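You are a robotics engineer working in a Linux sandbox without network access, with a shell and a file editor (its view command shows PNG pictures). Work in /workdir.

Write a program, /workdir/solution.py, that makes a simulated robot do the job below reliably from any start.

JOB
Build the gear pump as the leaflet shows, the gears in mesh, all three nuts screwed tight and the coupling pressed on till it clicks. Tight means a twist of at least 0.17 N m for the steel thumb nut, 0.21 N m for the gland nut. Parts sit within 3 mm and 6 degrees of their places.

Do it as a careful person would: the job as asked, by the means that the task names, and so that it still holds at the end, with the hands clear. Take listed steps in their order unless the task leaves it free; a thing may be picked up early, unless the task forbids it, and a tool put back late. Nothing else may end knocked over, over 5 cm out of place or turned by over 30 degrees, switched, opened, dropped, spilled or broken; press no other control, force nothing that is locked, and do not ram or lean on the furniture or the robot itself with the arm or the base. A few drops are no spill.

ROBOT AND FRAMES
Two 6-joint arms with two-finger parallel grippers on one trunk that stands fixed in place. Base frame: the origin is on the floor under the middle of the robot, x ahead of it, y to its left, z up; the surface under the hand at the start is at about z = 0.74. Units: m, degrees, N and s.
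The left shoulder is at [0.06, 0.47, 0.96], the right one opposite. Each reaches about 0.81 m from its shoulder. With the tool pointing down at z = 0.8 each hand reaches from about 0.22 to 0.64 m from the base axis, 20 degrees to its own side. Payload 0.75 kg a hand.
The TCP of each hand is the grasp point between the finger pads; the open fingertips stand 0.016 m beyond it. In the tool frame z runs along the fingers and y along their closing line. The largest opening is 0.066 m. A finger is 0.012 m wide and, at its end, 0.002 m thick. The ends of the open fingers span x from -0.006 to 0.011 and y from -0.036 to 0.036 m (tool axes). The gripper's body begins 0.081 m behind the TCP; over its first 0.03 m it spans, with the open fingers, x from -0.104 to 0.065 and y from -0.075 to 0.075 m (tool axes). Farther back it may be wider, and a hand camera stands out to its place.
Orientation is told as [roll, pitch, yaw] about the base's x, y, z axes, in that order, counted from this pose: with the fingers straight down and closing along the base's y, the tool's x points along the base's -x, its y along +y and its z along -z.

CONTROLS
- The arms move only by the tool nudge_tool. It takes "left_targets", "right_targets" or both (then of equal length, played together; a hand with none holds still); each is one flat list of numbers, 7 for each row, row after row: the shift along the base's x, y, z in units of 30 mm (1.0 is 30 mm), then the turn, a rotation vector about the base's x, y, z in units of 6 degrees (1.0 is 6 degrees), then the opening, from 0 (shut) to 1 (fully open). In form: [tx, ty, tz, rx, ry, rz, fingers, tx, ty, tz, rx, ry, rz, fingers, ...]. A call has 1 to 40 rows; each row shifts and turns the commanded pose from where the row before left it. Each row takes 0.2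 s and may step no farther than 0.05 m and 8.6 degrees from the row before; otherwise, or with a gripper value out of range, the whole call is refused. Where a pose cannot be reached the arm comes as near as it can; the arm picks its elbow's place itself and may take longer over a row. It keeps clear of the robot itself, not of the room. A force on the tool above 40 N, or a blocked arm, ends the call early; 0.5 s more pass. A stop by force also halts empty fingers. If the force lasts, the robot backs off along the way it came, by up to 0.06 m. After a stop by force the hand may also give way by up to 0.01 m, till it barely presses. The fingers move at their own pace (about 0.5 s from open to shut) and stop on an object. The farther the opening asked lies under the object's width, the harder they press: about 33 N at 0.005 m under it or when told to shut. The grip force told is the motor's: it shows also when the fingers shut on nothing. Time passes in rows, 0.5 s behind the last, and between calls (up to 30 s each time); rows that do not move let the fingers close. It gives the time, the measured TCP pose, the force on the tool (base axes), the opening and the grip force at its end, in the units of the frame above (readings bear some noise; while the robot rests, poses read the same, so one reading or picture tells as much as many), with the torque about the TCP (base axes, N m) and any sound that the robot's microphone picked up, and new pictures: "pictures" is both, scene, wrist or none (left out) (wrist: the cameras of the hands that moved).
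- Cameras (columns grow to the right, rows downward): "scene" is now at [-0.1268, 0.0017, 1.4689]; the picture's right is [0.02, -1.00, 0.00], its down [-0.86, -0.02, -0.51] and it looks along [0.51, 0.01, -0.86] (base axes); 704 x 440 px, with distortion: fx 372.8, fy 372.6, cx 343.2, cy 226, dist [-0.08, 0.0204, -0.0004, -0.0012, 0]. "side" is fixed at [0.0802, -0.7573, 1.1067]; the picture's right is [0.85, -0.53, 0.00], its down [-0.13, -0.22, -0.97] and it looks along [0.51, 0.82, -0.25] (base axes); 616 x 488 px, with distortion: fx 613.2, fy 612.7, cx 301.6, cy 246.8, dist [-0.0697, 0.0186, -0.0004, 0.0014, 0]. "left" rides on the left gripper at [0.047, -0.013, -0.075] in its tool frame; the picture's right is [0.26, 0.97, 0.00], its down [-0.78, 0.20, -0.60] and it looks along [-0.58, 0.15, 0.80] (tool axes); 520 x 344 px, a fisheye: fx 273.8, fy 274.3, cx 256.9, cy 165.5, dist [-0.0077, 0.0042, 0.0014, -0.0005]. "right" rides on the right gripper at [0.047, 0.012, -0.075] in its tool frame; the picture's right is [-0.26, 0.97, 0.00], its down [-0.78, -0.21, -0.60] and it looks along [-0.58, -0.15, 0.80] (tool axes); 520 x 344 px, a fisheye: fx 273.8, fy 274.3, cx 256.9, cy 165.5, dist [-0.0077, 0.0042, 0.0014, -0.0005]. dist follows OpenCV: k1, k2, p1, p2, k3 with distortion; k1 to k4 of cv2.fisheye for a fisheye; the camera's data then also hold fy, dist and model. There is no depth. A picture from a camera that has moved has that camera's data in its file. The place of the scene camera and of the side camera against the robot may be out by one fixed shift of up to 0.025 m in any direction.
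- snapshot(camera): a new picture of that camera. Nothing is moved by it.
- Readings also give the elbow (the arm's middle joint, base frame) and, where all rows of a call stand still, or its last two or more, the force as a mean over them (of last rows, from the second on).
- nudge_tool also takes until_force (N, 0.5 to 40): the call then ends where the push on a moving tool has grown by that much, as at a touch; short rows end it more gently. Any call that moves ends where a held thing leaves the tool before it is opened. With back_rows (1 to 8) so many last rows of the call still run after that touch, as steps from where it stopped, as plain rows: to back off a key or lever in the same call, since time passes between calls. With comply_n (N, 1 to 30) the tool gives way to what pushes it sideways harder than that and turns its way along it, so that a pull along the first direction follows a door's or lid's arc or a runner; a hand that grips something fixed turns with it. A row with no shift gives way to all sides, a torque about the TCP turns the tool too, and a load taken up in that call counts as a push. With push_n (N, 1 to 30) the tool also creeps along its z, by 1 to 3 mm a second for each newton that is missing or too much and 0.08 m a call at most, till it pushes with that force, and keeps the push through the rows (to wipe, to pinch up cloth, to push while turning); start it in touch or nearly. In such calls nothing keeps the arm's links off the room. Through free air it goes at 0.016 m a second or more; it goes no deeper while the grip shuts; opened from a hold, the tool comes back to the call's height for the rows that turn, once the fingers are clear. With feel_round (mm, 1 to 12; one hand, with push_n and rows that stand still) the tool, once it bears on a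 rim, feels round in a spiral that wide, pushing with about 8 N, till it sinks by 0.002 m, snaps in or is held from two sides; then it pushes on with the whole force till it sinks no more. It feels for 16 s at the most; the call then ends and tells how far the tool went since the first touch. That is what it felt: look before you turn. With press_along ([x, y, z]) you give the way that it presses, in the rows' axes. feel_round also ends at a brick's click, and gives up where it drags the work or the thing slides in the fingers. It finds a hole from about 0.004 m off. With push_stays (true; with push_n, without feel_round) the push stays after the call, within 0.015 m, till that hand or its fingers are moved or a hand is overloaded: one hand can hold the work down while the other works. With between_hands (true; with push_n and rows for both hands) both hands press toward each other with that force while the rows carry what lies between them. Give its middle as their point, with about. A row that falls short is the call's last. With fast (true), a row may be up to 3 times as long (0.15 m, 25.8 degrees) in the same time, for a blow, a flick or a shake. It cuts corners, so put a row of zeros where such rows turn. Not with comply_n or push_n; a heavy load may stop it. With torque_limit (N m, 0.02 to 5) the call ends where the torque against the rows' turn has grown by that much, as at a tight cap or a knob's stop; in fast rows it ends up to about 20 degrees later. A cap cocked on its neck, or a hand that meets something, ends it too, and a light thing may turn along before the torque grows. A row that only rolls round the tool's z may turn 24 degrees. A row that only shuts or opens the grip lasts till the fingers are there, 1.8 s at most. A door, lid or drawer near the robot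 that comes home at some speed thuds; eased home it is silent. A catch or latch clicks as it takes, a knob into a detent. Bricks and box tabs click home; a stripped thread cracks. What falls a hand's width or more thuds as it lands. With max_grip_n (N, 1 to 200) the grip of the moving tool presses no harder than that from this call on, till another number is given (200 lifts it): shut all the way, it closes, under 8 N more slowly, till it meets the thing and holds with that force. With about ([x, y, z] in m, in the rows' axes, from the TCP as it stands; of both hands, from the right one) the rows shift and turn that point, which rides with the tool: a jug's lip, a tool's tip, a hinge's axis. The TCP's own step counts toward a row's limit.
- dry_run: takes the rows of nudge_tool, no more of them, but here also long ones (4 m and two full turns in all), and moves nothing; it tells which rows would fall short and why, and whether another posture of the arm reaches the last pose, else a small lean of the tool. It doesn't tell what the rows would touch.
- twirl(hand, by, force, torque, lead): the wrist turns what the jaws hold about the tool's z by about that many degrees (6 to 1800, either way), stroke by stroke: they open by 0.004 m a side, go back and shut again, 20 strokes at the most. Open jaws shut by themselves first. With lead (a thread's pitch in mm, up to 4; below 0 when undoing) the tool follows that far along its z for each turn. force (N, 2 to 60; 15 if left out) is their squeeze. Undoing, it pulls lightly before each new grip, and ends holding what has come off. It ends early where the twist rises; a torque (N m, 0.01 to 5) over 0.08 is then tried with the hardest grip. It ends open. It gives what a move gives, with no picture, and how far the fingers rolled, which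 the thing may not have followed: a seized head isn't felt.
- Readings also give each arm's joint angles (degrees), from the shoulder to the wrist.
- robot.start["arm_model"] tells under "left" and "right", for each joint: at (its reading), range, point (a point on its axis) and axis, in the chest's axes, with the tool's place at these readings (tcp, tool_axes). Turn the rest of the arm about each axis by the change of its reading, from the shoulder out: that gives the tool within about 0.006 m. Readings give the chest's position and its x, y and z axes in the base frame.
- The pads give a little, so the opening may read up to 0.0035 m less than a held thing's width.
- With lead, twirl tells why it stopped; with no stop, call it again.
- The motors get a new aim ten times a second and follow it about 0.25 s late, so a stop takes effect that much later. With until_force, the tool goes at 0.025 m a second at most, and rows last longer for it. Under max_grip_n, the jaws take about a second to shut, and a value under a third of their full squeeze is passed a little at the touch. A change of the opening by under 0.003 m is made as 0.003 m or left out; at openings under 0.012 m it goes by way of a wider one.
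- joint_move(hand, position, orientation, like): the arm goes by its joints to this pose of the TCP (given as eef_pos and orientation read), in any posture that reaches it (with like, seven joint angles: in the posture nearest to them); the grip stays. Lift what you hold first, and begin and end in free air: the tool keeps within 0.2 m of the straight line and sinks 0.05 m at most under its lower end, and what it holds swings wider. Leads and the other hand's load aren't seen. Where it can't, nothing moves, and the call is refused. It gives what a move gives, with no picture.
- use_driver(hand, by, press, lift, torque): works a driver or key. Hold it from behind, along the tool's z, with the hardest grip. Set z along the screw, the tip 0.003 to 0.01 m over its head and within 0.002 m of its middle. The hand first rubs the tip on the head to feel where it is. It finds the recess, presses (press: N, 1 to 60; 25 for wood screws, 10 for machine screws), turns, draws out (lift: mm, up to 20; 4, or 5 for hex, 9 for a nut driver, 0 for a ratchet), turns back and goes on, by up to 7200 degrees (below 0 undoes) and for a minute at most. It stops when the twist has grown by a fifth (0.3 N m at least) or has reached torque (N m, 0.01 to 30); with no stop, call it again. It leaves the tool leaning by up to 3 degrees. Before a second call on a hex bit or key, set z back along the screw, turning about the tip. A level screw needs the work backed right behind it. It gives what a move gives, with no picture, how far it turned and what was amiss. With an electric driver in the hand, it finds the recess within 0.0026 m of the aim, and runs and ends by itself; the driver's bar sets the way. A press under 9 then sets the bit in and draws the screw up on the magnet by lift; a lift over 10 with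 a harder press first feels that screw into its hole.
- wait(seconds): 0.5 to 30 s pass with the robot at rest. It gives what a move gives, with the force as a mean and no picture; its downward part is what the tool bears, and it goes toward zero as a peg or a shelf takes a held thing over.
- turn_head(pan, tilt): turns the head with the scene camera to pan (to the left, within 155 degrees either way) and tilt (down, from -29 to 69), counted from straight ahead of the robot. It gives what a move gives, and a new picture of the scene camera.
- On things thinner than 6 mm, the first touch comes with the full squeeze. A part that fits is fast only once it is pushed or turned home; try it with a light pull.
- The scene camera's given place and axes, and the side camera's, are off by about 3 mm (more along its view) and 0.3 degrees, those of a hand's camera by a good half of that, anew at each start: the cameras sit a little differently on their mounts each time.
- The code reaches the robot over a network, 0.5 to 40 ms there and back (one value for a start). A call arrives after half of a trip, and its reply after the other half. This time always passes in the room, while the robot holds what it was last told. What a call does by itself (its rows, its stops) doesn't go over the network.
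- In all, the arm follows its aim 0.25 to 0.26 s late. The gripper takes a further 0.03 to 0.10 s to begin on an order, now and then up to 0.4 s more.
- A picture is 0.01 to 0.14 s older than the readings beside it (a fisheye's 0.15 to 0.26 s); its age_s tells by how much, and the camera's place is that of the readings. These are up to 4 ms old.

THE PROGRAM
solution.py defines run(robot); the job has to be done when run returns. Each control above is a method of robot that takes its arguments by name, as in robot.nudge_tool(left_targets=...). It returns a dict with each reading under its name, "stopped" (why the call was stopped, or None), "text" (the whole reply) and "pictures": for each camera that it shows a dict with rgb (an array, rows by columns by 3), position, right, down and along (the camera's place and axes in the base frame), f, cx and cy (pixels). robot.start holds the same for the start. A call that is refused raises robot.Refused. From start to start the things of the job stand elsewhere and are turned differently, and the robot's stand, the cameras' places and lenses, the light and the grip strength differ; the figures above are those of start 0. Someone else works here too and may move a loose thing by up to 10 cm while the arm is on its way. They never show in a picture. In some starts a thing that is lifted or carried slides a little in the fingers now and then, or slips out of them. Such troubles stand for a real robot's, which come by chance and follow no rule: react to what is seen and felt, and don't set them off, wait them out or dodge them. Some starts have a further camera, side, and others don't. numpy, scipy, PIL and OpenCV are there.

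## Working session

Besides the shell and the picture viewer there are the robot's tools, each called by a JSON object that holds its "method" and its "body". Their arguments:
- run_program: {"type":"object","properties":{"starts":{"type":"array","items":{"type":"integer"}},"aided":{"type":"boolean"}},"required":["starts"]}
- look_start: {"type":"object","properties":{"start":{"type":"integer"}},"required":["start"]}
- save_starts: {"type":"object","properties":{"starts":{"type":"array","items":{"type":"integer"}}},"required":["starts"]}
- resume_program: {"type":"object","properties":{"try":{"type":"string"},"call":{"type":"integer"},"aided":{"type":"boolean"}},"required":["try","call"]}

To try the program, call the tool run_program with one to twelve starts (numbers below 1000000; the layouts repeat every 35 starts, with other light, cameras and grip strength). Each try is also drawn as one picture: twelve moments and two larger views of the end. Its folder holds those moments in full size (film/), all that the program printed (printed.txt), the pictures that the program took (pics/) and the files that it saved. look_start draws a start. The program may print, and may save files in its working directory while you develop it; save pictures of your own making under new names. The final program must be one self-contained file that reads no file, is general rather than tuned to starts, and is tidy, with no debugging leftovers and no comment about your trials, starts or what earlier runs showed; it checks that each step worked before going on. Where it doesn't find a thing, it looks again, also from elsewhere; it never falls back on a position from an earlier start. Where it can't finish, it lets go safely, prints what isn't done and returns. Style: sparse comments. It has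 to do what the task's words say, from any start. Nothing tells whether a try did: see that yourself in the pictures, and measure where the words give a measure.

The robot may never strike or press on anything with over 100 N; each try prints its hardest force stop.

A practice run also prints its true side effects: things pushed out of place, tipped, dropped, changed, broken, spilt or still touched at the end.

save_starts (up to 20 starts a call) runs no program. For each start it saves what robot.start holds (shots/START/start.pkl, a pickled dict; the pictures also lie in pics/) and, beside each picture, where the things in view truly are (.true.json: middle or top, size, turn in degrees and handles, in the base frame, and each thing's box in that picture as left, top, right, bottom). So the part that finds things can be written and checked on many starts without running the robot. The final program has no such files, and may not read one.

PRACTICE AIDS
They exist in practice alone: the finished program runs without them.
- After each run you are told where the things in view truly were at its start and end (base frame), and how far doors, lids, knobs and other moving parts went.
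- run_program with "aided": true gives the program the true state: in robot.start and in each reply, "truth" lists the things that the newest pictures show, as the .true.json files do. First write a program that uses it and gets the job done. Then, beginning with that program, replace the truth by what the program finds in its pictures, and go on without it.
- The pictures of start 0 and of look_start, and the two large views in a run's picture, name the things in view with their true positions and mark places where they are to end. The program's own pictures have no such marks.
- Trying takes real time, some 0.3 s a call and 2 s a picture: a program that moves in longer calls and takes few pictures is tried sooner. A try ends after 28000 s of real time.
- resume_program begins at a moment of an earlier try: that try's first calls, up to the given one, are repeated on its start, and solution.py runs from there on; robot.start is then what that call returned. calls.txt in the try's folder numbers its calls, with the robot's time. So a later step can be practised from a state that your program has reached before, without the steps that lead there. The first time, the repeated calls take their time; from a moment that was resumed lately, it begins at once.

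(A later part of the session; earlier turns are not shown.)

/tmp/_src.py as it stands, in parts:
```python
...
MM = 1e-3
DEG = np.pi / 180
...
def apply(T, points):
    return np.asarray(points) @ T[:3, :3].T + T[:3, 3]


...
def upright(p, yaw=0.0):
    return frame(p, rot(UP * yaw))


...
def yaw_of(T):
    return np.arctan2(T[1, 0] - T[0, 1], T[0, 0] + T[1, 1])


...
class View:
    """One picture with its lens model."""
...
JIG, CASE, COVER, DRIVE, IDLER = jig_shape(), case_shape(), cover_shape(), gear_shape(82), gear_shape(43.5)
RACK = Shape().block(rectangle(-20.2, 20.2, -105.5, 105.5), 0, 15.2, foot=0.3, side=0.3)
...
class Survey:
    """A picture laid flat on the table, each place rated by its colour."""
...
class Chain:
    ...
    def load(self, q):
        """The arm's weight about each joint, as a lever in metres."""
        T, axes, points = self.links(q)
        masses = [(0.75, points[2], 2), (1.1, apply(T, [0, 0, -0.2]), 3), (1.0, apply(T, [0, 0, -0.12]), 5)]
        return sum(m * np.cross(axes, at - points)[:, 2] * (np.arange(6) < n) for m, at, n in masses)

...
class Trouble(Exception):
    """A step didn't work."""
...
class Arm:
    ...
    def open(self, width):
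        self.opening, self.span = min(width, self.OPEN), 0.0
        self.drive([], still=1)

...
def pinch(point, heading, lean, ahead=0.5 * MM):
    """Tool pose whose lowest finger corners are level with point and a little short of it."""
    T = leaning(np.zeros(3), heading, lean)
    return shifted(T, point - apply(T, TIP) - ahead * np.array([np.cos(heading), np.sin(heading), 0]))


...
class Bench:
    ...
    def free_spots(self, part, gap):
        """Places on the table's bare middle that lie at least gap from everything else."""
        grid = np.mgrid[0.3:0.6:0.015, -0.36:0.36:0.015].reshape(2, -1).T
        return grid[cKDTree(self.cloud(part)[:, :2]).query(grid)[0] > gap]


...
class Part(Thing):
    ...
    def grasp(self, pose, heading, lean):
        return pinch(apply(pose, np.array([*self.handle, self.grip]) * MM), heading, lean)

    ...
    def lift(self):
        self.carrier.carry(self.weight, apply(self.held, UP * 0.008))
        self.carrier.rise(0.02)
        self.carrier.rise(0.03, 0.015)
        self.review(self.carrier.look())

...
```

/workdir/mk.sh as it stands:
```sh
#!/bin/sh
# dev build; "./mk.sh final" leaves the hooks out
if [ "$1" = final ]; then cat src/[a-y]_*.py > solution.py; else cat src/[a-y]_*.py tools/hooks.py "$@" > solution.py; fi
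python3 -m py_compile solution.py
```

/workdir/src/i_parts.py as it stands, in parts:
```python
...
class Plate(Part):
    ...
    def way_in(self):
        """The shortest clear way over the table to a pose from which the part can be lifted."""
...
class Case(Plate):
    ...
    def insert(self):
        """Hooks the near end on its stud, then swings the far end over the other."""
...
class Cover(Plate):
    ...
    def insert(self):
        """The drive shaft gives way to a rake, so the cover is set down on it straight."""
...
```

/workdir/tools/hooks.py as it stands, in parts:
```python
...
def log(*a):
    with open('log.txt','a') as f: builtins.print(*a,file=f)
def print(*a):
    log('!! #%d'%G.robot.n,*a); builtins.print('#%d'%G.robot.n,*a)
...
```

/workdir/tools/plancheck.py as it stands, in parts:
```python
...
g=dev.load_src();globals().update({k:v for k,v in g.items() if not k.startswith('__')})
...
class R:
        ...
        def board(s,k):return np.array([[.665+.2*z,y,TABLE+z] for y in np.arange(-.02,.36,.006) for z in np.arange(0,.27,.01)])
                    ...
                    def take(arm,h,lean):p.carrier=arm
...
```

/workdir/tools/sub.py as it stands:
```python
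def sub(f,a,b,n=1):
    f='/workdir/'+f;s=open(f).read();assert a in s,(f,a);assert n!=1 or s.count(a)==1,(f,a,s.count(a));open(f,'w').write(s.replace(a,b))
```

```bash
cd /workdir && cat src/i_parts.py tools/hooks.py
```

```text
# ---------------------------------------------------------------- the parts

class Bush(Part):
    name, shape, tints, width, grip, weight, leans = "bush", BUSH, ["black"], 15.3, 6, 0.05, (42,)
    drop, depth, enough, tilt, short, dip = 14, 4.5, 2.5, 8, 3.5, 2.5

    def height(self, view, most=16.0):
        """A seated bush darkens its bore and leaves the face round it bright."""
        def shade(radius):
            ring = apply(self.seat, np.c_[circle(0, 0, radius), np.full(40, self.drop)] * MM)
            hidden = np.any([shape.hides(apply(inv(pose), view.pose[:3, 3]), apply(inv(pose), ring))
                             for shape, pose in self.bench.screens(view, self)], 0)
            uv = view.pixels(ring)
            return view.sample(view.rgb, uv).mean(1)[view.is_free(uv) & ~hidden]

        inside, outside = shade(5.8), shade(10.0)
        if min(len(inside), len(outside)) < 25:
            return None
        if np.percentile(inside, 80) < 0.45 * np.median(outside) < np.percentile(outside, 8):
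            self.pose = self.seat
            return 0.0
        return super().height(view, most)


class Racked(Part):
    """A part that waits in the rack."""

    tilt, short, loose, width, gap = 4, 2.0, False, 8.0, 6.0

    def __init__(self, bench, arm, seat, slot):
        super().__init__(bench, arm, seat)
        self.slot = frame(np.multiply(slot, MM))
        self.pose = bench.rack.pose @ self.slot

    def sight(self, view):
        self.bench.spot(view, self)


class Pin(Racked):
    name, shape, grip, weight, leans = "dowel pin", PIN, 18, 0.15, (34, 38, 42)
    drop, depth, enough, play = 14, 13, 7, 3.0


class Gear(Racked):
    weight, leans, spin = 0.8, (34, 38, 42, 45), 1.5
    lead, drop, depth, enough = (0, 0, 11), 17, 19, 11

    def find_teeth(self, view):
        return self.bench.spot(view, self, [self.pose @ upright([0, 0, 0], a * DEG) for a in (0, 9, 18, 27)])


class DriveGear(Gear):
    name, shape, grip = "drive gear", DRIVE, 32


class IdlerGear(Gear):
    name, shape, grip, period = "idler gear", IDLER, 31, 36 * DEG

    def mount(self):
        drive = next(t for t in self.bench.things if isinstance(t, DriveGear))
        self.seat = upright(self.seat[:3, 3], 2 * yaw_of(self.bench.jig.pose) + 18 * DEG - yaw_of(drive.pose))
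        super().mount()

    def mouth(self, attempt=0):
        """Turns a tooth toward a gap of the drive gear, and later beside that."""
        yaw = yaw_of(super().mouth().place)
        yaw += wrap(yaw_of(self.seat) - yaw, self.period) + (0, 0, 7, -7, 14, -14)[attempt] * DEG
        return Mouth(self, upright(self.seat[:3, 3] + UP * self.drop * MM, yaw), self.heading)


class Plate(Part):
    """A heavy part, taken by one of its grasps: a handle and a heading against the part's yaw."""

    tints, spin, lean_at, reach = ["grey"], 1.0, 45 * DEG, 0.565

    def pick_out(self, sight, known):
        """The plates share their outline; their edges tell which is which, and which way round."""
        kinds = [t.shape for t in self.bench.things if t.loose and isinstance(t, Plate)]
        for score, guess in sight.search(CASE, self.tints, yaws(6), known)[:2]:
            found, shape = max(((fit(sight.view, guess @ upright([0, 0, 0], a), spread(3, 3, 0.5, 0.2, 0.2, 4), [(shape, HERE)],
                                     search=2, reach=2), shape) for shape in kinds for a in (0, np.pi)), key=lambda f: f[0].support)
            if score > 0.15 and shape is self.shape and found.support > 0.5:
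                return upright([*found.pose[:2, 3], TABLE], yaw_of(found.pose))
        return None

    def tool(self, pose):
        return self.grasp(pose, yaw_of(pose) + self.turn * DEG, self.lean_at)

    def room(self, pose, cloud):
        tool = self.tool(pose)
        return strain(self.arm, tool) < np.inf and hand((self.width + self.opening) * MM).clearance(tool, cloud) > 2 * MM

    def liftable(self, pose, cloud):
        self.handle, self.turn = self.grasps[0]
        return np.linalg.norm((self.tool(pose)[:3, 3] - self.arm.chain.shoulder)[:2]) < self.reach and self.room(pose, cloud)

    def fetch(self):
        bench = self.bench
        bench.refresh()
        for _ in range(3):
            if self.pose is None:
                bench.seek(self)
            view = bench.overlook(self.arm, self.pose[:3, 3])
            if not bench.spot(view, self, [self.pose, self.pose @ upright([0, 0, 0], np.pi)]):
                self.pose = None
                continue
            for thing in bench.things:
                if thing.loose and thing.pose is not None and 0 < np.linalg.norm(thing.pose[:3, 3] - self.pose[:3, 3]) < 0.16:
                    bench.spot(view, thing)
            if self.liftable(self.pose, bench.cloud(self)):
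                self.take(self.arm, yaw_of(self.pose) + self.turn * DEG, self.lean_at, self.opening)
                return self.lift()
            self.drag(self.way_in())
        raise Trouble(f"the {self.name} can't be lifted")

    def way_in(self):
        """The shortest clear way over the table to a pose from which the part can be lifted."""
        cloud, start, yaw = self.bench.cloud(self), self.pose[:3, 3], yaw_of(self.pose)
        tree, rim = cKDTree(cloud[:, :2]), self.shape.cloud[np.abs(self.shape.cloud[:, 2] - 5 * MM) < 3.5 * MM]
        least = min(6 * MM, tree.query(apply(self.pose, rim)[:, :2])[0].min() - MM)
        usable = [g for g in self.grasps if self.choose(g) and self.room(self.pose, cloud)]
        goals = [(np.linalg.norm(spot - start[:2]) + 0.05 * abs(turn), spot, turn)
                 for spot in self.bench.free_spots(self, 0.035) for turn in np.arange(-60, 61, 15) * DEG]
        for _, spot, turn in sorted(goals, key=lambda g: g[0]):
            shift = np.r_[spot, TABLE] - start
            way = [upright(start + shift * t, yaw + turn * t)
                   for t in np.linspace(0, 1, int(np.linalg.norm(shift) / 0.006 + abs(turn) / (4 * DEG)) + 2)[1:]]
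            inside = shifted(way[-1], 0.012 * unit((way[-1][:3, 3] - self.arm.chain.shoulder) * [1, 1, 0]))
            if (self.liftable(inside, cloud) and self.liftable(way[-1], cloud)
                    and all(tree.query(apply(pose, rim)[:, :2])[0].min() > least for pose in way)):
                for grasp in usable:
                    if self.choose(grasp) and all(self.room(pose, cloud) for pose in way[::-3]):
                        return way
        raise Trouble(f"there's no way to draw the {self.name} nearer")

    def choose(self, grasp):
        self.handle, self.turn = grasp
        return True

    def drag(self, way):
        arm, before = self.arm, self.pose
        self.take(arm, yaw_of(self.pose) + self.turn * DEG, self.lean_at, self.opening)
        arm.carry(0.6 * self.weight, apply(self.held, UP * 0.008))
        for k in range(0, len(way), 6):
            arm.follow([pose @ inv(self.held) for pose in way[k:k + 6]], free=False)
        self.release(upright([*self.where()[:2, 3], TABLE], yaw_of(self.where())), self.opening - 4)
        self.doubt = 3.0

    def note_grip(self):
        self.doubt = 2.0
        self.bench.spot(self.arm.look(), self)
        self.held = inv(self.arm.pose) @ self.pose

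    def centred(self, held):
        return held

    def mouth(self, attempt=0):
        return Mouth(self, shifted(self.seat, UP * self.drop * MM))

    def put_on(self):
        self.insert()
        self.release(self.seat, self.gap)

    def finish(self):
        self.pose, self.loose, self.exact = self.seat, False, True


class Case(Plate):
    name, shape, width, grip, weight, opening, gap = "gear case", CASE, 42.0, 2.5, 4.5, 16.0, 10.0
    grasps = [((0, y), turn) for turn in (0, 180) for y in (-46, 46)]
    lead, drop, short = (0, -STUD[1], 0), 38, 4.0

    def insert(self):
        """Hooks the near end on its stud, then swings the far end over the other."""
        arm, mouth = self.arm, self.mouth()
        mouth.tilt = self.seat[:3, 0] * 4 * DEG
        self.travel(mouth.at(-7, 0, 45))
        self.hover(mouth, -7, 0, 28, pace=0.015)
        self.hover(mouth, -5.6, 0, 16, pace=0.006)
        if not (mouth.rake(0) and mouth.miss()[2] < -2.5 or mouth.peck()):
            raise Trouble("the case doesn't find the near stud")

        def far_end():
            relative = inv(mouth.place) @ self.where()
            return apply(relative, np.multiply(self.lead, -MM))[2] / MM, yaw_of(relative)

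        x, y, _ = mouth.miss()
        arm.follow([mouth.at(x, y, -6, tilt=t) for t in np.linspace(1, -0.25, 7)[1:]], free=False)
        for swing in (1, -1, 2, -2, 3, -3):
            if far_end()[0] > -2.5:
                arm.follow([mouth.at(x, y, -6, tilt=-0.25, yaw=a) for a in np.linspace(far_end()[1], swing * DEG, 6)[1:]], free=False)
        if far_end()[0] > -2.5:
            raise Trouble("the case doesn't find the far stud")
        for z in (-12, -20, -30, -40):
            arm.line(mouth.at(*mouth.miss()[:2], z, tilt=0, yaw=far_end()[1]), 0.002, free=False)


class Cover(Plate):
    name, shape, width, grip, weight, opening, gap = "cover", COVER, 22.0, 12, 5.5, 18.0, 8.0
    grasps = [(BORE, turn) for turn in (45, 35, 60, 75, 90, 110, 135, -45, -90, -135)]
    lead, drop = (*BORE, 0), 54

    def insert(self):
        """The drive shaft gives way to a rake, so the cover is set down on it straight."""
        mouth = self.mouth()
        self.bench.travel(self.arm, mouth.at(-6, 0, 33), 0.048)
        self.hover(mouth, -4, 0, 20, pace=0.006)
        self.hover(mouth, -3, 0, 9)
        if not mouth.peck():
            raise Trouble("the cover doesn't find the shaft")
        for z in (-9, -16, -23, -29, -34, -39, -44, -50, -56):
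            self.arm.line(mouth.at(*0.7 * mouth.miss()[:2], z), 0.002, free=False)


class Seal(Part):
    name, shape, tints, width, grip, weight, leans = "seal", SEAL, ["green"], 14.5, 5.5, 0.05, (38,)
    drop, depth, enough, gap, play = 35, 32, 20, 9.0, 3.0


class Nut(Part):
    """A nut that is stood on its thread and then turned down stroke by stroke."""

    gap = 8.0

    def sweep(self):
        """The widest range of headings through which the hand can turn the nut."""
        arm, cloud = self.arm, self.bench.cloud(self)
        headings = bearing(self.seat[:3, 3] - arm.chain.shoulder) + np.arange(-55, 56, 5) * DEG

        def clear(heading, height):
            tool = self.grasp(shifted(self.seat, UP * height * MM), heading, self.lean)
            q = arm.chain.posture(tool)
            return (q is not None and q[2] > 44 * DEG and q[4] > 20 * DEG
                    and hand((self.width + self.gap) * MM).clearance(tool, cloud) > 1.5 * MM)

        labels, n = ndimage.label([clear(h, 0) and clear(h, self.thread) for h in headings])
        if not n:
            raise Trouble(f"there's no room to turn the {self.name}")
        return headings[labels == 1 + np.bincount(labels)[1:].argmax()][[-1, 0]]

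    def finish(self):
        arm, self.loose, self.lean = self.arm, False, self.leans[0] * DEG
        first, last = self.sweep()
        height, free, tight = np.clip((self.pose[2, 3] - self.seat[2, 3]) / MM, 0, self.thread + 1), [], []
        advance = self.pitch * (first - last) / (2 * np.pi)

        def arc(start, end, z0, z1):
            return [self.grasp(shifted(self.seat, UP * (z0 + (z1 - z0) * t) * MM), start + (end - start) * t, self.lean)
                    for t in np.linspace(0, 1, int(abs(end - start) / (7.8 * DEG)) + 2)[1:]]

        def approach():
            arm.open((self.width + self.gap) * MM)
            tool = self.grasp(shifted(self.seat, UP * height * MM), first, self.lean)
            self.bench.travel(arm, tool)
            arm.line(shifted(tool, UP * 0.02), 0.01)
            arm.line(tool, 0.004)

        approach()
        for stroke in range(int(self.thread / advance * 1.5) + 16):
            try:
                arm.shut(self.width * MM)
                arm.follow(arc(heading_of(arm.pose), last, height - 0.3, height - 1), free=False)
                twist = arm.twist - np.median(free or [0.08])
                stuck = twist > 0.12 and height < 1.5
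                if stuck:
                    tight.append(twist)
                else:
                    free.append(arm.twist)
                    height = max(0, height - advance)
                arm.open((self.width + self.gap) * MM)
                if stroke % 4 == 3 or stuck:
                    seen = self.height(arm.look(), self.thread + 3)
                    height = height if seen is None else max(0, seen)
                if len(tight) >= 5 and np.sort(tight)[-3] > self.torque + 0.03 or len(tight) >= 12:
                    break
                arm.follow(arc(last, first, height, height))
                if stroke % 4 == 3:
                    arm.jump(arm.q)
            except Trouble as trouble:
                print(f"{self.name}: {trouble}")
                approach()
        arm.rise(0.012, 0.008, 0.025)
        if max(tight, default=0) < self.torque:
            raise Trouble(f"the {self.name} isn't tight")
        super().finish()


class ThumbNut(Nut):
    name, shape, tints, width, grip, weight = "thumb nut", NUT, ["grey"], 22.0, 7, 0.5
    drop, depth, enough, thread, play, pitch, torque = 12, 7, 3, 6, 8.0, 1.0, 0.17

    def __init__(self, bench, arm, seat):
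        super().__init__(bench, arm, seat)
        self.leans = (38 if arm is bench.left else 42,)


class GlandNut(Nut):
    name, shape, tints, width, grip, weight, leans = "gland nut", GLAND, ["brass"], 29.8, 9, 0.8, (40,)
    drop, depth, enough, short, thread, play, pitch, torque = 22, 20, 14, 1.5, 4, 6.0, 1.5, 0.21


class Coupling(Part):
    name, shape, tints, width, grip, weight, leans = "coupling", COUPLING, ["orange"], 24.4, 9, 0.2, (40,)
    drop, depth, enough, gap = 13, 4, 1.5, 12.0

    def put_on(self):
        arm, mouth = self.arm, self.insert()
        arm.clicked = False
        for push in (4, 8, 12, 15, 18, 21, 24, 27):
            arm.push, z = push, mouth.miss()[2]
            arm.follow([mouth.at(0, 0, z - k) for k in (1, 2, 3)], free=False)
            if arm.clicked:
                break
        arm.push = 0.0
        arm.follow([mouth.at(0, 0, mouth.miss()[2])], free=False)
        if not arm.clicked:
            raise Trouble("the coupling doesn't click")
        self.release(upright(self.seat[:3, 3], yaw_of(self.where())), self.gap)


# ======== dev hooks (never part of the final file)
import pickle, os, sys, io, builtins, traceback
np.set_printoptions(precision=2, suppress=True, linewidth=220)
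def show(v6): return (np.asarray(v6) / np.repeat([MM, DEG], 3)).round(1)
class G: robot=None; job=None; fits=[]; npic=0; pics=True; stop=None; last={}
def log(*a):
    with open('log.txt','a') as f: builtins.print(*a,file=f)
def print(*a):
    log('!! #%d'%G.robot.n,*a); builtins.print('#%d'%G.robot.n,*a)
class Logged:
    def __init__(s, robot):
        s.r = robot; s.start = robot.start; s.Refused = robot.Refused; s.n = 0; s.last = robot.start
    def __getattr__(s, name):
        f = getattr(s.r, name)
        def call(**k):
            try: r = f(**k)
            except s.Refused as e:
                log('   #',s.n,name,'REFUSED',e); raise
            s.n += 1; s.last = r
            extra = [l for l in r['text'].split('\n') if not l.startswith(('left_', 'right_', 'chest', 'head pan', 'time:', 'left joints', 'right joints', 'truth', 'stops so far'))]
            if r.get('stopped') or (extra and name not in ('snapshot', 'turn_head')): log('   #', s.n, name, '|', ' / '.join(extra)[:300])
            if r.get('pictures') and r.get('truth') is not None: pickle.dump((s.n,r['truth']),open('truth.pkl','ab'))
            return r
        return call
def bright(v): return (255*(v.rgb/max(120,np.percentile(v.rgb,98))).clip(0,1)**.7).astype(np.uint8)
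def draw(v,items,scale=2,text=''):
    im=bright(v); im[v.free==0]=(im[v.free==0]*[.8,.8,1]).astype(np.uint8)
    im=cv2.resize(im,None,fx=scale,fy=scale,interpolation=cv2.INTER_CUBIC)
    for pose,things,screens in items:
        o=Outline(v,inv(v.pose)@pose,things,[(s,inv(pose)@p) for s,p in screens])
        if not len(o):continue
        off,q=o.match(v,1.5)
        for u,a,b in zip(o.uv,off,q):
            p=(u+.5)*scale-.5
            cv2.circle(im,(int(p[0]*16),int(p[1]*16)),12,(0,255,0) if abs(a)<.8 and b>.4 else (255,0,0),-1,cv2.LINE_AA,4)
    cv2.putText(im,text,(3,14),0,.5,(255,255,0),1,cv2.LINE_AA)
    return im
SHAPES={k:v for k,v in globals().items() if isinstance(v,Shape)}
def shape_name(s): return next((k for k,v in SHAPES.items() if v is s),'?')
_fit=fit
def fit(view,guess,cov,things,screens=(),*a,**k):
    f=_fit(view,guess,cov,things,screens,*a,**k); G.fits.append((view,view.pose.copy(),guess,things,screens,f)); del G.fits[:-40]; return f
def shown(tag,pick=None,extra=''):
    if not G.fits: return log('   ',tag,extra)
    view,vp,guess,things,screens,f=pick or max(G.fits,key=lambda r:r[5].count*r[5].support)
    G.npic+=1; os.makedirs('dbg',exist_ok=True); now,view.pose=view.pose,vp; A=getattr(view,'arm',None)
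    cv2.imwrite('dbg/%03d.jpg'%G.npic,draw(view,[(f.pose,things,screens)],text='%d #%d %s %.2f'%(G.npic,G.robot.n,tag,f.support))[...,::-1],[1,85]); view.pose=now
    pickle.dump(dict(n=G.npic,call=G.robot.n,name=tag,sum=int(view.rgb.sum(dtype=float)),pose=vp,guess=guess,found=f.pose,support=f.support,count=f.count,
       things=[(shape_name(s),p) for s,p in things],screens=[(shape_name(s),p) for s,p in screens],**(A or {})),open('views.pkl','ab'))
    log('    fit #%d'%G.robot.n,tag,show(unstep(inv(G.fits[0][2])@f.pose)),'%.2f %d pic %d'%(f.support,f.count,G.npic),extra)
TRUE={'bush':'carbon bush','cover':'pump cover','thumb nut':'steel thumb nut','seal':'shaft seal','coupling':'shaft coupling'}
def tru(part):
    if not hasattr(part,'name') or G.robot.last.get('truth') is None: return ''
    T=[t for t in G.robot.last['truth'] if t['name']==TRUE.get(part.name,part.name)]
    if not T: return 'TRUE unseen'
    W=frame([.575,.03,.74])@inv(part.bench.jig.pose); P=W@(part.where() if part.where() is not None else part.seat)
    t=min(T,key=lambda t:np.linalg.norm(np.array(t['centre'])-P[:3,3])); mid=apply(P,[0,0,part.shape.cloud[:,2].max()/2])
    return 'TRUE at %s foot %.0f tilt %s yaw %s | mine-true %s'%(((np.array(t['centre'])-[.575,.03,0])[:2]/MM).round(0),(t['foot_top_z'][0]-.74)/MM,t['tilt'],t['yaw'],((mid-t['centre'])/MM).round(1))
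def after(cls,name):
    def deco(g):
        f=cls.__dict__[name]
        def w(s,*a,**k):
            G.fits=[]; r=f(s,*a,**k); g(s,r,*a,**k); return r
        setattr(cls,name,w)
    return deco
@after(Arm,'look')
def _(s,v): v.arm=dict(lens=s.lens,width=s.width,tool=s.pose,q=s.q,side=s.side)
@after(Bench,'see_jig')
def _(s,r,arm,view): shown('jig',G.fits[-1],'ok' if r else 'NO')
@after(Bench,'spot')
def _(s,r,view,thing,*a,**k): shown('spot '+thing.name,None,('ok ' if r else 'NO ')+tru(thing))
@after(Part,'review')
def _(s,r,view): shown('held '+s.name,G.fits[1] if G.fits[1][5].support>G.fits[0][5].support+.1 else G.fits[0],'near %.2f far %.2f lean %.1f '%(G.fits[0][5].support,G.fits[1][5].support,tilt_of(inv(s.held)@frame(R=DOWN))/DEG)+tru(s))
@after(Part,'height')
def _(s,r,*a): shown('height '+s.name,max(G.fits,key=lambda r:r[5].support*r[5].count/(r[5].count+10)),'-> %s '%(r if r is None else round(r,1))+tru(s))
@after(Bush,'height')
def _(s,r,view,*a):
    if not G.fits: G.fits=[(view,view.pose,s.seat,[(BUSH,HERE)],(),Fit(s.seat))]; shown('shade',None,'-> %s '%r+tru(s))
@after(Bench,'find_fixtures')
def _(s,r): shown('fixtures',None,'jig %s rack %s shift %s'%(show(unstep(s.jig.pose)),show(unstep(s.rack.pose)),s.eye_shift/MM))
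@after(Bench,'survey')
def _(s,r,sight,parts):
    for p in parts: log('    survey #%d'%G.robot.n,p.name,None if p.pose is None else show(unstep(p.pose))[[0,1,5]],tru(p))
@after(Job,'see_rack')
def _(s,r): log('    rack',show(unstep(inv(s.bench.jig.pose)@s.bench.rack.pose)),'teeth',[round(wrap(yaw_of(p.pose),36*DEG)/DEG,1) for p in s.todo if isinstance(p,Gear)])
@after(Arm,'shut')
def _(s,r,span): pass
G.mouth=None
def before(cls,name):
    def deco(g):
        f=cls.__dict__[name]
        def w(s,*a,**k): g(s,*a,**k); return f(s,*a,**k)
        setattr(cls,name,w)
    return deco
@after(Mouth,'__init__')
def _(s,r,*a): G.mouth=s
@before(Part,'take')
def _(s,arm,heading,lean,*a): log('  take #%d'%G.robot.n,s.name,arm.side,'heading %.0f lean %.0f'%(heading/DEG,lean/DEG),'put',s.heading and round(s.heading/DEG),show(unstep(s.pose))[[0,1,5]])
@before(Part,'note_grip')
def _(s):
    A=s.carrier; log('  shut #%d'%G.robot.n,((A.pose[:3,3]-s.grasp(s.pose,heading_of(A.pose),tilt_of(A.pose@frame(R=DOWN)))[:3,3])/MM).round(1),'w %.1f'%(A.width/MM),A.reply[A.side+'_grasp_force'])
for _n in('relay','put_down','insert','release','set_aside'):
    before(Part,_n)(lambda s,*a,_n=_n,**k:log('  %s #%d'%(_n,G.robot.n),s.name))
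@before(Plate,'drag')
def _(s,way): log('  drag',s.name,s.handle,s.turn,show(unstep(s.pose))[[0,1,5]],'->',show(unstep(way[-1]))[[0,1,5]])
@after(Nut,'sweep')
def _(s,r): log('  sweep',r/DEG)
@after(Bench,'refresh')
def _(s,r): pass
_drive=Arm.drive
def drive(s,aims,still=0,**o):
    try: _drive(s,aims,still,**o)
    finally:
        m,h=s.band(s.q); f=sys._getframe(1); names=[]
        while f and len(names)<9: names.append(f.f_code.co_name); f=f.f_back
        by=[n for n in names if n not in('w','track','follow','drive','<lambda>')]
        pickle.dump(dict(n=G.robot.n,side=s.side,t=s.reply['time'],aim=s.aim,q=s.q,m=m,h=h,F=s.force,M=s.reply[s.side+'_moment'],pose=s.pose,rows=len(aims),w=s.width,stop=s.reply['stopped'],by='/'.join(by[:2]),weight=s.weight),open('drive.pkl','ab'))
        M=G.mouth
        if len(aims) and M is not None and M.part.held is not None and M.arm is s and M.miss()[2]<35 and np.abs(M.miss()[:2]).max()<20:
            log('      #%d %-14s'%(G.robot.n,'/'.join(by[:2])),M.miss().round(1),(rotvec(M.part.where()[:3,:3]@M.place[:3,:3].T)@M.axes.T/DEG).round(1),'F',s.force.round(0))
        elif len(aims) and by[0]=='finish' and s.span:
            p=G.job.todo[0]; log('      #%d stroke t%.0f'%(G.robot.n,s.reply['time']),((apply(s.pose,TIP)-p.seat[:3,3])/MM).round(1),'h %.1f'%(heading_of(s.pose)/DEG),'F',s.force.round(0),'M',s.reply[s.side+'_moment'],'w %.1f'%(s.width/MM))
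Arm.drive=drive
def persistent(o):
    if isinstance(o,Logged): return 'robot'
    if isinstance(o,Shape): return 'S'+shape_name(o)
    if isinstance(o,type) and globals().get(o.__name__) is o and o.__name__ not in('Rotation',): return 'C'+o.__name__
    if isinstance(o,dict) and 'stopped' in o and 'text' in o or o is G.robot.start: return 'reply'
class Saver(pickle.Pickler):
    def persistent_id(s,o): return persistent(o)
    def reducer_override(s,o):
        if persistent(type(o)): return blank,(type(o),),o.__dict__
        return NotImplemented
import copyreg
blank=copyreg.__newobj__
class Loader(pickle.Unpickler):
    def persistent_load(s,k): return G.robot if k=='robot' else G.robot.start if k=='reply' else globals()[k[1:]]
def save_state(name):
    os.makedirs('states',exist_ok=True)
    with open('states/%04d_%s.pkl'%(G.robot.n,name.replace(' ','_')),'wb') as f: Saver(f,4).dump((G.robot.n,G.npic,G.job))
class Enough(Exception): pass
@before(Part,'mount')
def _(s):
    log('STEP',s.name,'#%d t%.0f'%(G.robot.n,G.robot.last['time'])); G.mouth=None
    if G.job.todo[0] is s: save_state(s.name)
    if G.stop==s.name: raise Trouble('dev stop')
_init=Job.__init__
def init(s,robot):
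    G.job=s
    if 'BLOB' not in globals(): return _init(s,robot)
    import base64,zlib
    jobs=[Loader(io.BytesIO(zlib.decompress(base64.b64decode(b)))).load() for b in BLOB]
    robot.n,G.npic,job=min(jobs,key=lambda j:sum(np.abs(a.q/DEG-np.delete(robot.start[a.side+'_joint angles'],2)).sum() for a in(j[2].bench.left,j[2].bench.right)))
    s.__dict__.update(job.__dict__)
    for a in(s.bench.left,s.bench.right): a.note(robot.start); a.lost=True
Job.__init__=init
_run=run
def run(robot):
    G.robot=Logged(robot)
    try: _run(G.robot)
    except Exception: log(traceback.format_exc()); raise
    log('END #%d t%.0f'%(G.robot.n,G.robot.last['time']))
```

```bash
cd /workdir && cat tools/mock2.py; echo ------; cat tools/plancheck.py; echo -----; cat tools/dev.py; cat tools/sub.py; ls tools
```

```text
"""kinematic stand-in with all fits stubbed as good, only to catch crashes"""
import sys,os,pickle,json,numpy as np
src=open('/workdir/tools/mock.py').read()
src=src[:src.index("m=Mock()")].replace("g=runpy.run_path('/workdir/solution.py')","g={'__name__':'sol'};exec(compile(open('/workdir/solution.py').read(),'/workdir/solution.py','exec'),g)")
src=src.replace('s.w[h]=max(r[6]*.066,float(os.environ.get("W",.007)))','s.w[h]=max(r[6]*.066,getattr(g["G"].job.bench,h).span)')
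exec(src)
for f in('log.txt','views.pkl','drive.pkl'):
    if os.path.exists(f):os.remove(f)
real=g['_fit']
def fake(view,guess,cov,things,*a,**k):
    if not view.fisheye:return real(view,guess,cov,things,*a,**k)
    return g['Fit'](guess,np.linalg.inv(g['spread'](.3,.3,.3,.1,.1,.1)),.8,100)
g['_fit']=fake
m=Mock()
def survey(s,sight,parts):
    T=list(st['truth'])
    for p in parts:
        t=next(t for t in T if t['name']==g['TRUE'].get(p.name,p.name));T.remove(t)
        if p.pose is None:p.pose=g['shifted'](g['upright']([*t['centre'][:2],.74],np.radians(t['yaw']+90)),s.jig.pose[:3,3]-[.575,.03,.74])
g['Bench'].survey=survey
_n=m.nudge_tool
def n(**k):
    r=_n(**k)
    if g['G'].job.bench.left.push>14:r['text']='heard: snap'
    for h in('left','right'):r[h+'_moment']=[0,0,.4 if len(g['G'].job.todo or [])and isinstance(g['G'].job.todo[0],g['Nut']) and m.t%400>250 else .05]
    return r
m.nudge_tool=n
g['run'](m)
------
import sys;sys.path.insert(0,'/workdir/tools')
import dev,time,json,pickle
g=dev.load_src();globals().update({k:v for k,v in g.items() if not k.startswith('__')})
np.set_printoptions(precision=2,suppress=True,linewidth=220)
TRUE={'bush':'carbon bush','cover':'pump cover','thumb nut':'steel thumb nut','seal':'shaft seal','coupling':'shaft coupling'}
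class R:
    Refused=KeyError
def one(n,move=0,verbose=False):
    r=R();r.start=pickle.load(open(f'/workdir/shots/{n}/start.pkl','rb'));T=json.load(open(f'/workdir/shots/{n}/pics/000_scene.true.json'))['things']
    job=Job(r);B=job.bench;B.jig.pose=upright([.575,.03,.74]);B.rack.pose=upright([.585,.2845,.74])
    class S:
        def board(s,k):return np.array([[.665+.2*z,y,TABLE+z] for y in np.arange(-.02,.36,.006) for z in np.arange(0,.27,.01)])
    B.find_fixtures=lambda:S();B.survey=B.calibrate=B.refresh=lambda *a:None;job.see_rack=lambda:None
    job.prepare();T=list(T);out=[]
    for p in job.todo:
        t=next((t for t in T if t['name']==TRUE.get(p.name,p.name)),None)
        if p.loose:
            if t is None:print(n,'no truth',p.name);return
            T.remove(t);p.pose=upright([*t['centre'][:2],.74],(t['yaw']+90)*DEG)
        elif isinstance(p,Gear):p.pose=p.pose@upright([0,0,0],-7*DEG)
    while job.todo:
        p=job.todo[0];t0=time.time();job.share_out(p);s=p.name[:5]
        try:
            if isinstance(p,Plate):
                if not p.liftable(p.pose,B.cloud(p)):
                    w=p.way_in();s+=' drag%d,%d g%d'%(np.linalg.norm(w[-1][:3,3]-p.pose[:3,3])/MM,(yaw_of(w[-1])-yaw_of(p.pose))/DEG,p.turn)
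                p.pose=p.seat;p.finish()
            else:
                if isinstance(p,IdlerGear):p.seat=upright(p.seat[:3,3],(n*7%36)*DEG)
                if p.plan(p.pose)[0]==np.inf and p.loose:
                    def take(arm,h,lean):p.carrier=arm
                    def put(spot,h,lean):p.pose=upright([*spot,TABLE])
                    p.take,p.lift,p.put_down=take,lambda:None,put;p.relay();s+=' relay %s %s'%(p.carrier.side[0],p.pose[:2,3])
                c,lean,h1,h2=p.plan(p.pose)
                s+=' %.1f'%c+(' l%d t%d p%d'%(round(lean/DEG),h1/DEG,h2/DEG) if c<np.inf and verbose else '')
                if isinstance(p,Nut):p.lean=lean;s+=' sw%s'%(p.sweep()/DEG).round() if verbose else ''
                p.pose=p.seat;Part.finish(p)
        except Trouble as e:s+=' FAIL %s'%e;p.pose=p.seat;p.loose=False
        dt=time.time()-t0
        out.append(s+(' [%.0fs]'%dt if dt>4 else ''));job.todo.pop(0)
    print(n,' | '.join(out),flush=True)
for n in sys.argv[1:]:one(int(n),verbose=len(sys.argv)<5)
-----
import sys,pickle,glob,json,os
sys.path.insert(0,'/workdir/tools')
def load_src(pattern='[a-y]_*.py'):
    g={}
    code=''.join(open(f).read() for f in sorted(glob.glob('/workdir/src/'+pattern)))
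    open('/tmp/_src.py','w').write(code)
    exec(compile(code,'/tmp/_src.py','exec'),g);return g
globals().update({k:v for k,v in load_src().items() if not k.startswith('__')})
from PIL import Image
np.set_printoptions(precision=2,suppress=True,linewidth=200)
def bright(v): return (255*(v.rgb/max(120,np.percentile(v.rgb,98))).clip(0,1)**.7).astype(np.uint8)
def draw(v,items,scale=2,crop=None,mask=True,text=''):
    im=bright(v)
    if mask: im[v.free==0]=(im[v.free==0]*[.8,.8,1]).astype(np.uint8)
    x0,y0,x1,y1=crop or (0,0,im.shape[1],im.shape[0])
    im=cv2.resize(im[y0:y1,x0:x1],None,fx=scale,fy=scale,interpolation=cv2.INTER_CUBIC)
    for it in items:
        pose,things=it[:2];screens=it[2] if len(it)>2 else ()
        T=inv(v.pose)@pose;o=Outline(v,T,things,[(s,inv(pose)@p) for s,p in screens])
        if not len(o):continue
        off,q=o.match(v,1.5)
        for u,a,b in zip(o.uv,off,q):
            c=(0,255,0) if abs(a)<.8 and b>.4 else (255,0,0)
            p=((u-[x0,y0])+.5)*scale-.5
            cv2.circle(im,(int(p[0]*16),int(p[1]*16)),int(8*max(1,scale*.5)),c,-1,cv2.LINE_AA,4)
    cv2.putText(im,text,(3,14),0,.5,(255,255,0),1,cv2.LINE_AA)
    return im
def sheet(ims,cols,out='/workdir/pics/m.png'):
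    h=max(i.shape[0] for i in ims);w=max(i.shape[1] for i in ims);rows=(len(ims)+cols-1)//cols
    M=np.zeros((rows*h,cols*w,3),np.uint8)
    for k,i in enumerate(ims):M[k//cols*h:k//cols*h+i.shape[0],k%cols*w:k%cols*w+i.shape[1]]=i
    Image.fromarray(M).save(out)
def show(v6): return np.asarray(v6)/np.repeat([MM,DEG],3)
def views(run):
    ims={}
    for f in glob.glob(f'/workdir/runs/{run}/pics/*.png'):
        rgb=np.array(Image.open(f).convert('RGB'));ims[int(rgb.sum(dtype=float))]=f
    out=[];fh=open(f'/workdir/runs/{run}/views.pkl','rb')
    while True:
        try:m=pickle.load(fh)
        except EOFError:break
        f=ims.get(m['sum'])
        if f is None:continue
        def make(f=f,m=m):
            p=json.load(open(f[:-4]+'.json'));p['rgb']=np.array(Image.open(f).convert('RGB'));v=View(p);v.pose=m['pose']
            if 'lens' in m:
                for hull in finger_hulls(m['width']):v.cover(apply(inv(m['lens']),hull))
            return v
        m['view']=make;m['file']=f;out.append(m)
    return out
def stream(f):
    out=[];fh=open(f,'rb')
    while True:
        try:out.append(pickle.load(fh))
        except EOFError:return out
def sub(f,a,b,n=1):
    f='/workdir/'+f;s=open(f).read();assert a in s,(f,a);assert n!=1 or s.count(a)==1,(f,a,s.count(a));open(f,'w').write(s.replace(a,b))
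ba.py
blob.py
cal.py
cam.py
dev.py
devhead.py
dl.py
err.pkl
err0.py
err1.py
explib.py
fing.py
fr0.py
fr1.py
fr2.py
fr3.py
fr4.py
fr5.py
fr6.py
fused.py
hooks.py
jig.pkl
jig0.py
jig1.py
jig2.py
kin.py
mock.py
mock2.py
mont.py
mount.py
parts0.py
parts1.py
partviews.pkl
pl0.py
pl1.py
pl2.py
plancheck.py
plot.py
stiff.py
sub.py
tq.py
```

```bash
cd /workdir && cat > /tmp/bc.py <<'E'
import sys;sys.path.insert(0,'/workdir/tools')
from dev import *
st=pickle.load(open('/workdir/shots/1/start.pkl','rb'))
v=View(st['pictures']['scene']);s=Survey(v)
b=s.board([(JIG,upright([.575,.03,.74])),(RACK,upright([.585,.2845,.74]))])
print(b[b[:,2]<.741][::6])
E
python3 /tmp/bc.py; python3 - <<'E'
import sys;sys.path.insert(0,'/workdir/tools')
from sub import sub
sub('src/i_parts.py','''        usable = [g for g in self.grasps if self.choose(g) and self.room(self.pose, cloud)]
        goals = [(np.linalg.norm(spot - start[:2]) + 0.05 * abs(turn), spot, turn)
                 for spot in self.bench.free_spots(self, 0.035) for turn in np.arange(-60, 61, 15) * DEG]
        for _, spot, turn in sorted(goals, key=lambda g: g[0]):''','''        usable = [grasp for grasp in self.grasps if self.room(grasp, self.pose, cloud)]
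        goals = [(np.linalg.norm(spot - start[:2]) + 0.05 * abs(turn), spot, turn)
                 for spot in self.bench.free_spots(self, 0.035) for turn in np.arange(-60, 61, 15) * DEG]
        for _, spot, turn in sorted(goals, key=lambda g: g[0]) if usable else ():''')
sub('src/i_parts.py','''                    if self.choose(grasp) and all(self.room(pose, cloud) for pose in way[::-3]):
                        return way
        raise Trouble(f"there's no way to draw the {self.name} nearer")

    def choose(self, grasp):
        self.handle, self.turn = grasp
        return True

    def drag(self, way):
        arm, before = self.arm, self.pose
        self.take(arm, yaw_of(self.pose) + self.turn * DEG, self.lean_at, self.opening)
''','''                    if all(self.room(grasp, pose, cloud) for pose in way[::-3]):
                        return grasp, way
        raise Trouble(f"there's no way to draw the {self.name} nearer")

    def take_by(self, grasp):
        self.handle, turn = grasp
        self.take(self.arm, yaw_of(self.pose) + turn * DEG, self.lean_at, self.opening)

    def drag(self, grasp, way):
        arm = self.arm
        self.take_by(grasp)
''')
sub('src/i_parts.py','''    def tool(self, pose):
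        return self.grasp(pose, yaw_of(pose) + self.turn * DEG, self.lean_at)

    def room(self, pose, cloud):
        tool = self.tool(pose)
        return''','''    def tool(self, grasp, pose):
        handle, turn = grasp
        return pinch(apply(pose, np.array([*handle, self.grip]) * MM), yaw_of(pose) + turn * DEG, self.lean_at)

    def room(self, grasp, pose, cloud):
        tool = self.tool(grasp, pose)
        return''')
sub('src/i_parts.py','''        self.handle, self.turn = self.grasps[0]
        return np.linalg.norm((self.tool(pose)[:3, 3] - self.arm.chain.shoulder)[:2]) < self.reach and self.room(pose, cloud)
''','''        out = self.tool(self.grasps[0], pose)[:3, 3] - self.arm.chain.shoulder
        return np.linalg.norm(out[:2]) < self.reach and self.room(self.grasps[0], pose, cloud)
''')
sub('src/i_parts.py','''                self.take(self.arm, yaw_of(self.pose) + self.turn * DEG, self.lean_at, self.opening)
                return self.lift()
            self.drag(self.way_in())''','''                self.take_by(self.grasps[0])
                return self.lift()
            self.drag(*self.way_in())''')
sub('tools/hooks.py',"def _(s,way): log('  drag',s.name,s.handle,s.turn,","def _(s,grasp,way): log('  drag',s.name,grasp,")
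sub('tools/plancheck.py',"w=p.way_in();","gr,w=p.way_in();")
sub('tools/plancheck.py',"/DEG,p.turn)","/DEG,gr[1])")
E
./mk.sh && python3 tools/plancheck.py 1
```

```text
[[ 0.64 -0.55  0.74]
 [ 0.65 -0.52  0.74]
 [ 0.68 -0.48  0.74]
 [ 0.7  -0.45  0.74]
 [ 0.72 -0.41  0.74]
 [ 0.73 -0.37  0.74]
 [ 0.76 -0.34  0.74]
 [ 0.73 -0.3   0.74]
 [ 0.72 -0.27  0.74]
 [ 0.61 -0.23  0.74]
 [ 0.57 -0.19  0.74]
 [ 0.53 -0.16  0.74]
 [ 0.63 -0.12  0.74]
 [ 0.64 -0.09  0.74]
 [ 0.63 -0.05  0.74]
 [ 0.63 -0.01  0.74]
 [ 0.69  0.02  0.74]
 [ 0.69  0.06  0.74]
 [ 0.69  0.09  0.74]
 [ 0.69  0.13  0.74]
 [ 0.72  0.17  0.74]]
1 bush 1.5 l42 t-115 p-25 | bush 0.8 l42 t37 p-15 | dowel 3.6 l42 t32 p-53 | dowel 0.9 l38 t49 p-53 | gear  | drive 0.4 l38 t-83 p-55 | idler 6.2 l45 t56 p-1 | cover drag93,0 g45 | thumb 0.5 l42 t118 p60 sw[76.  6.] | thumb 0.6 l38 t-64 p-12 sw[ 13. -87.] | seal 0.2 l38 t-94 p-27 | gland relay r [0.34 0.  ] 0.3 l40 t-131 p-59 sw[  0. -80.] | coupl 0.3 l40 t-93 p-27
```

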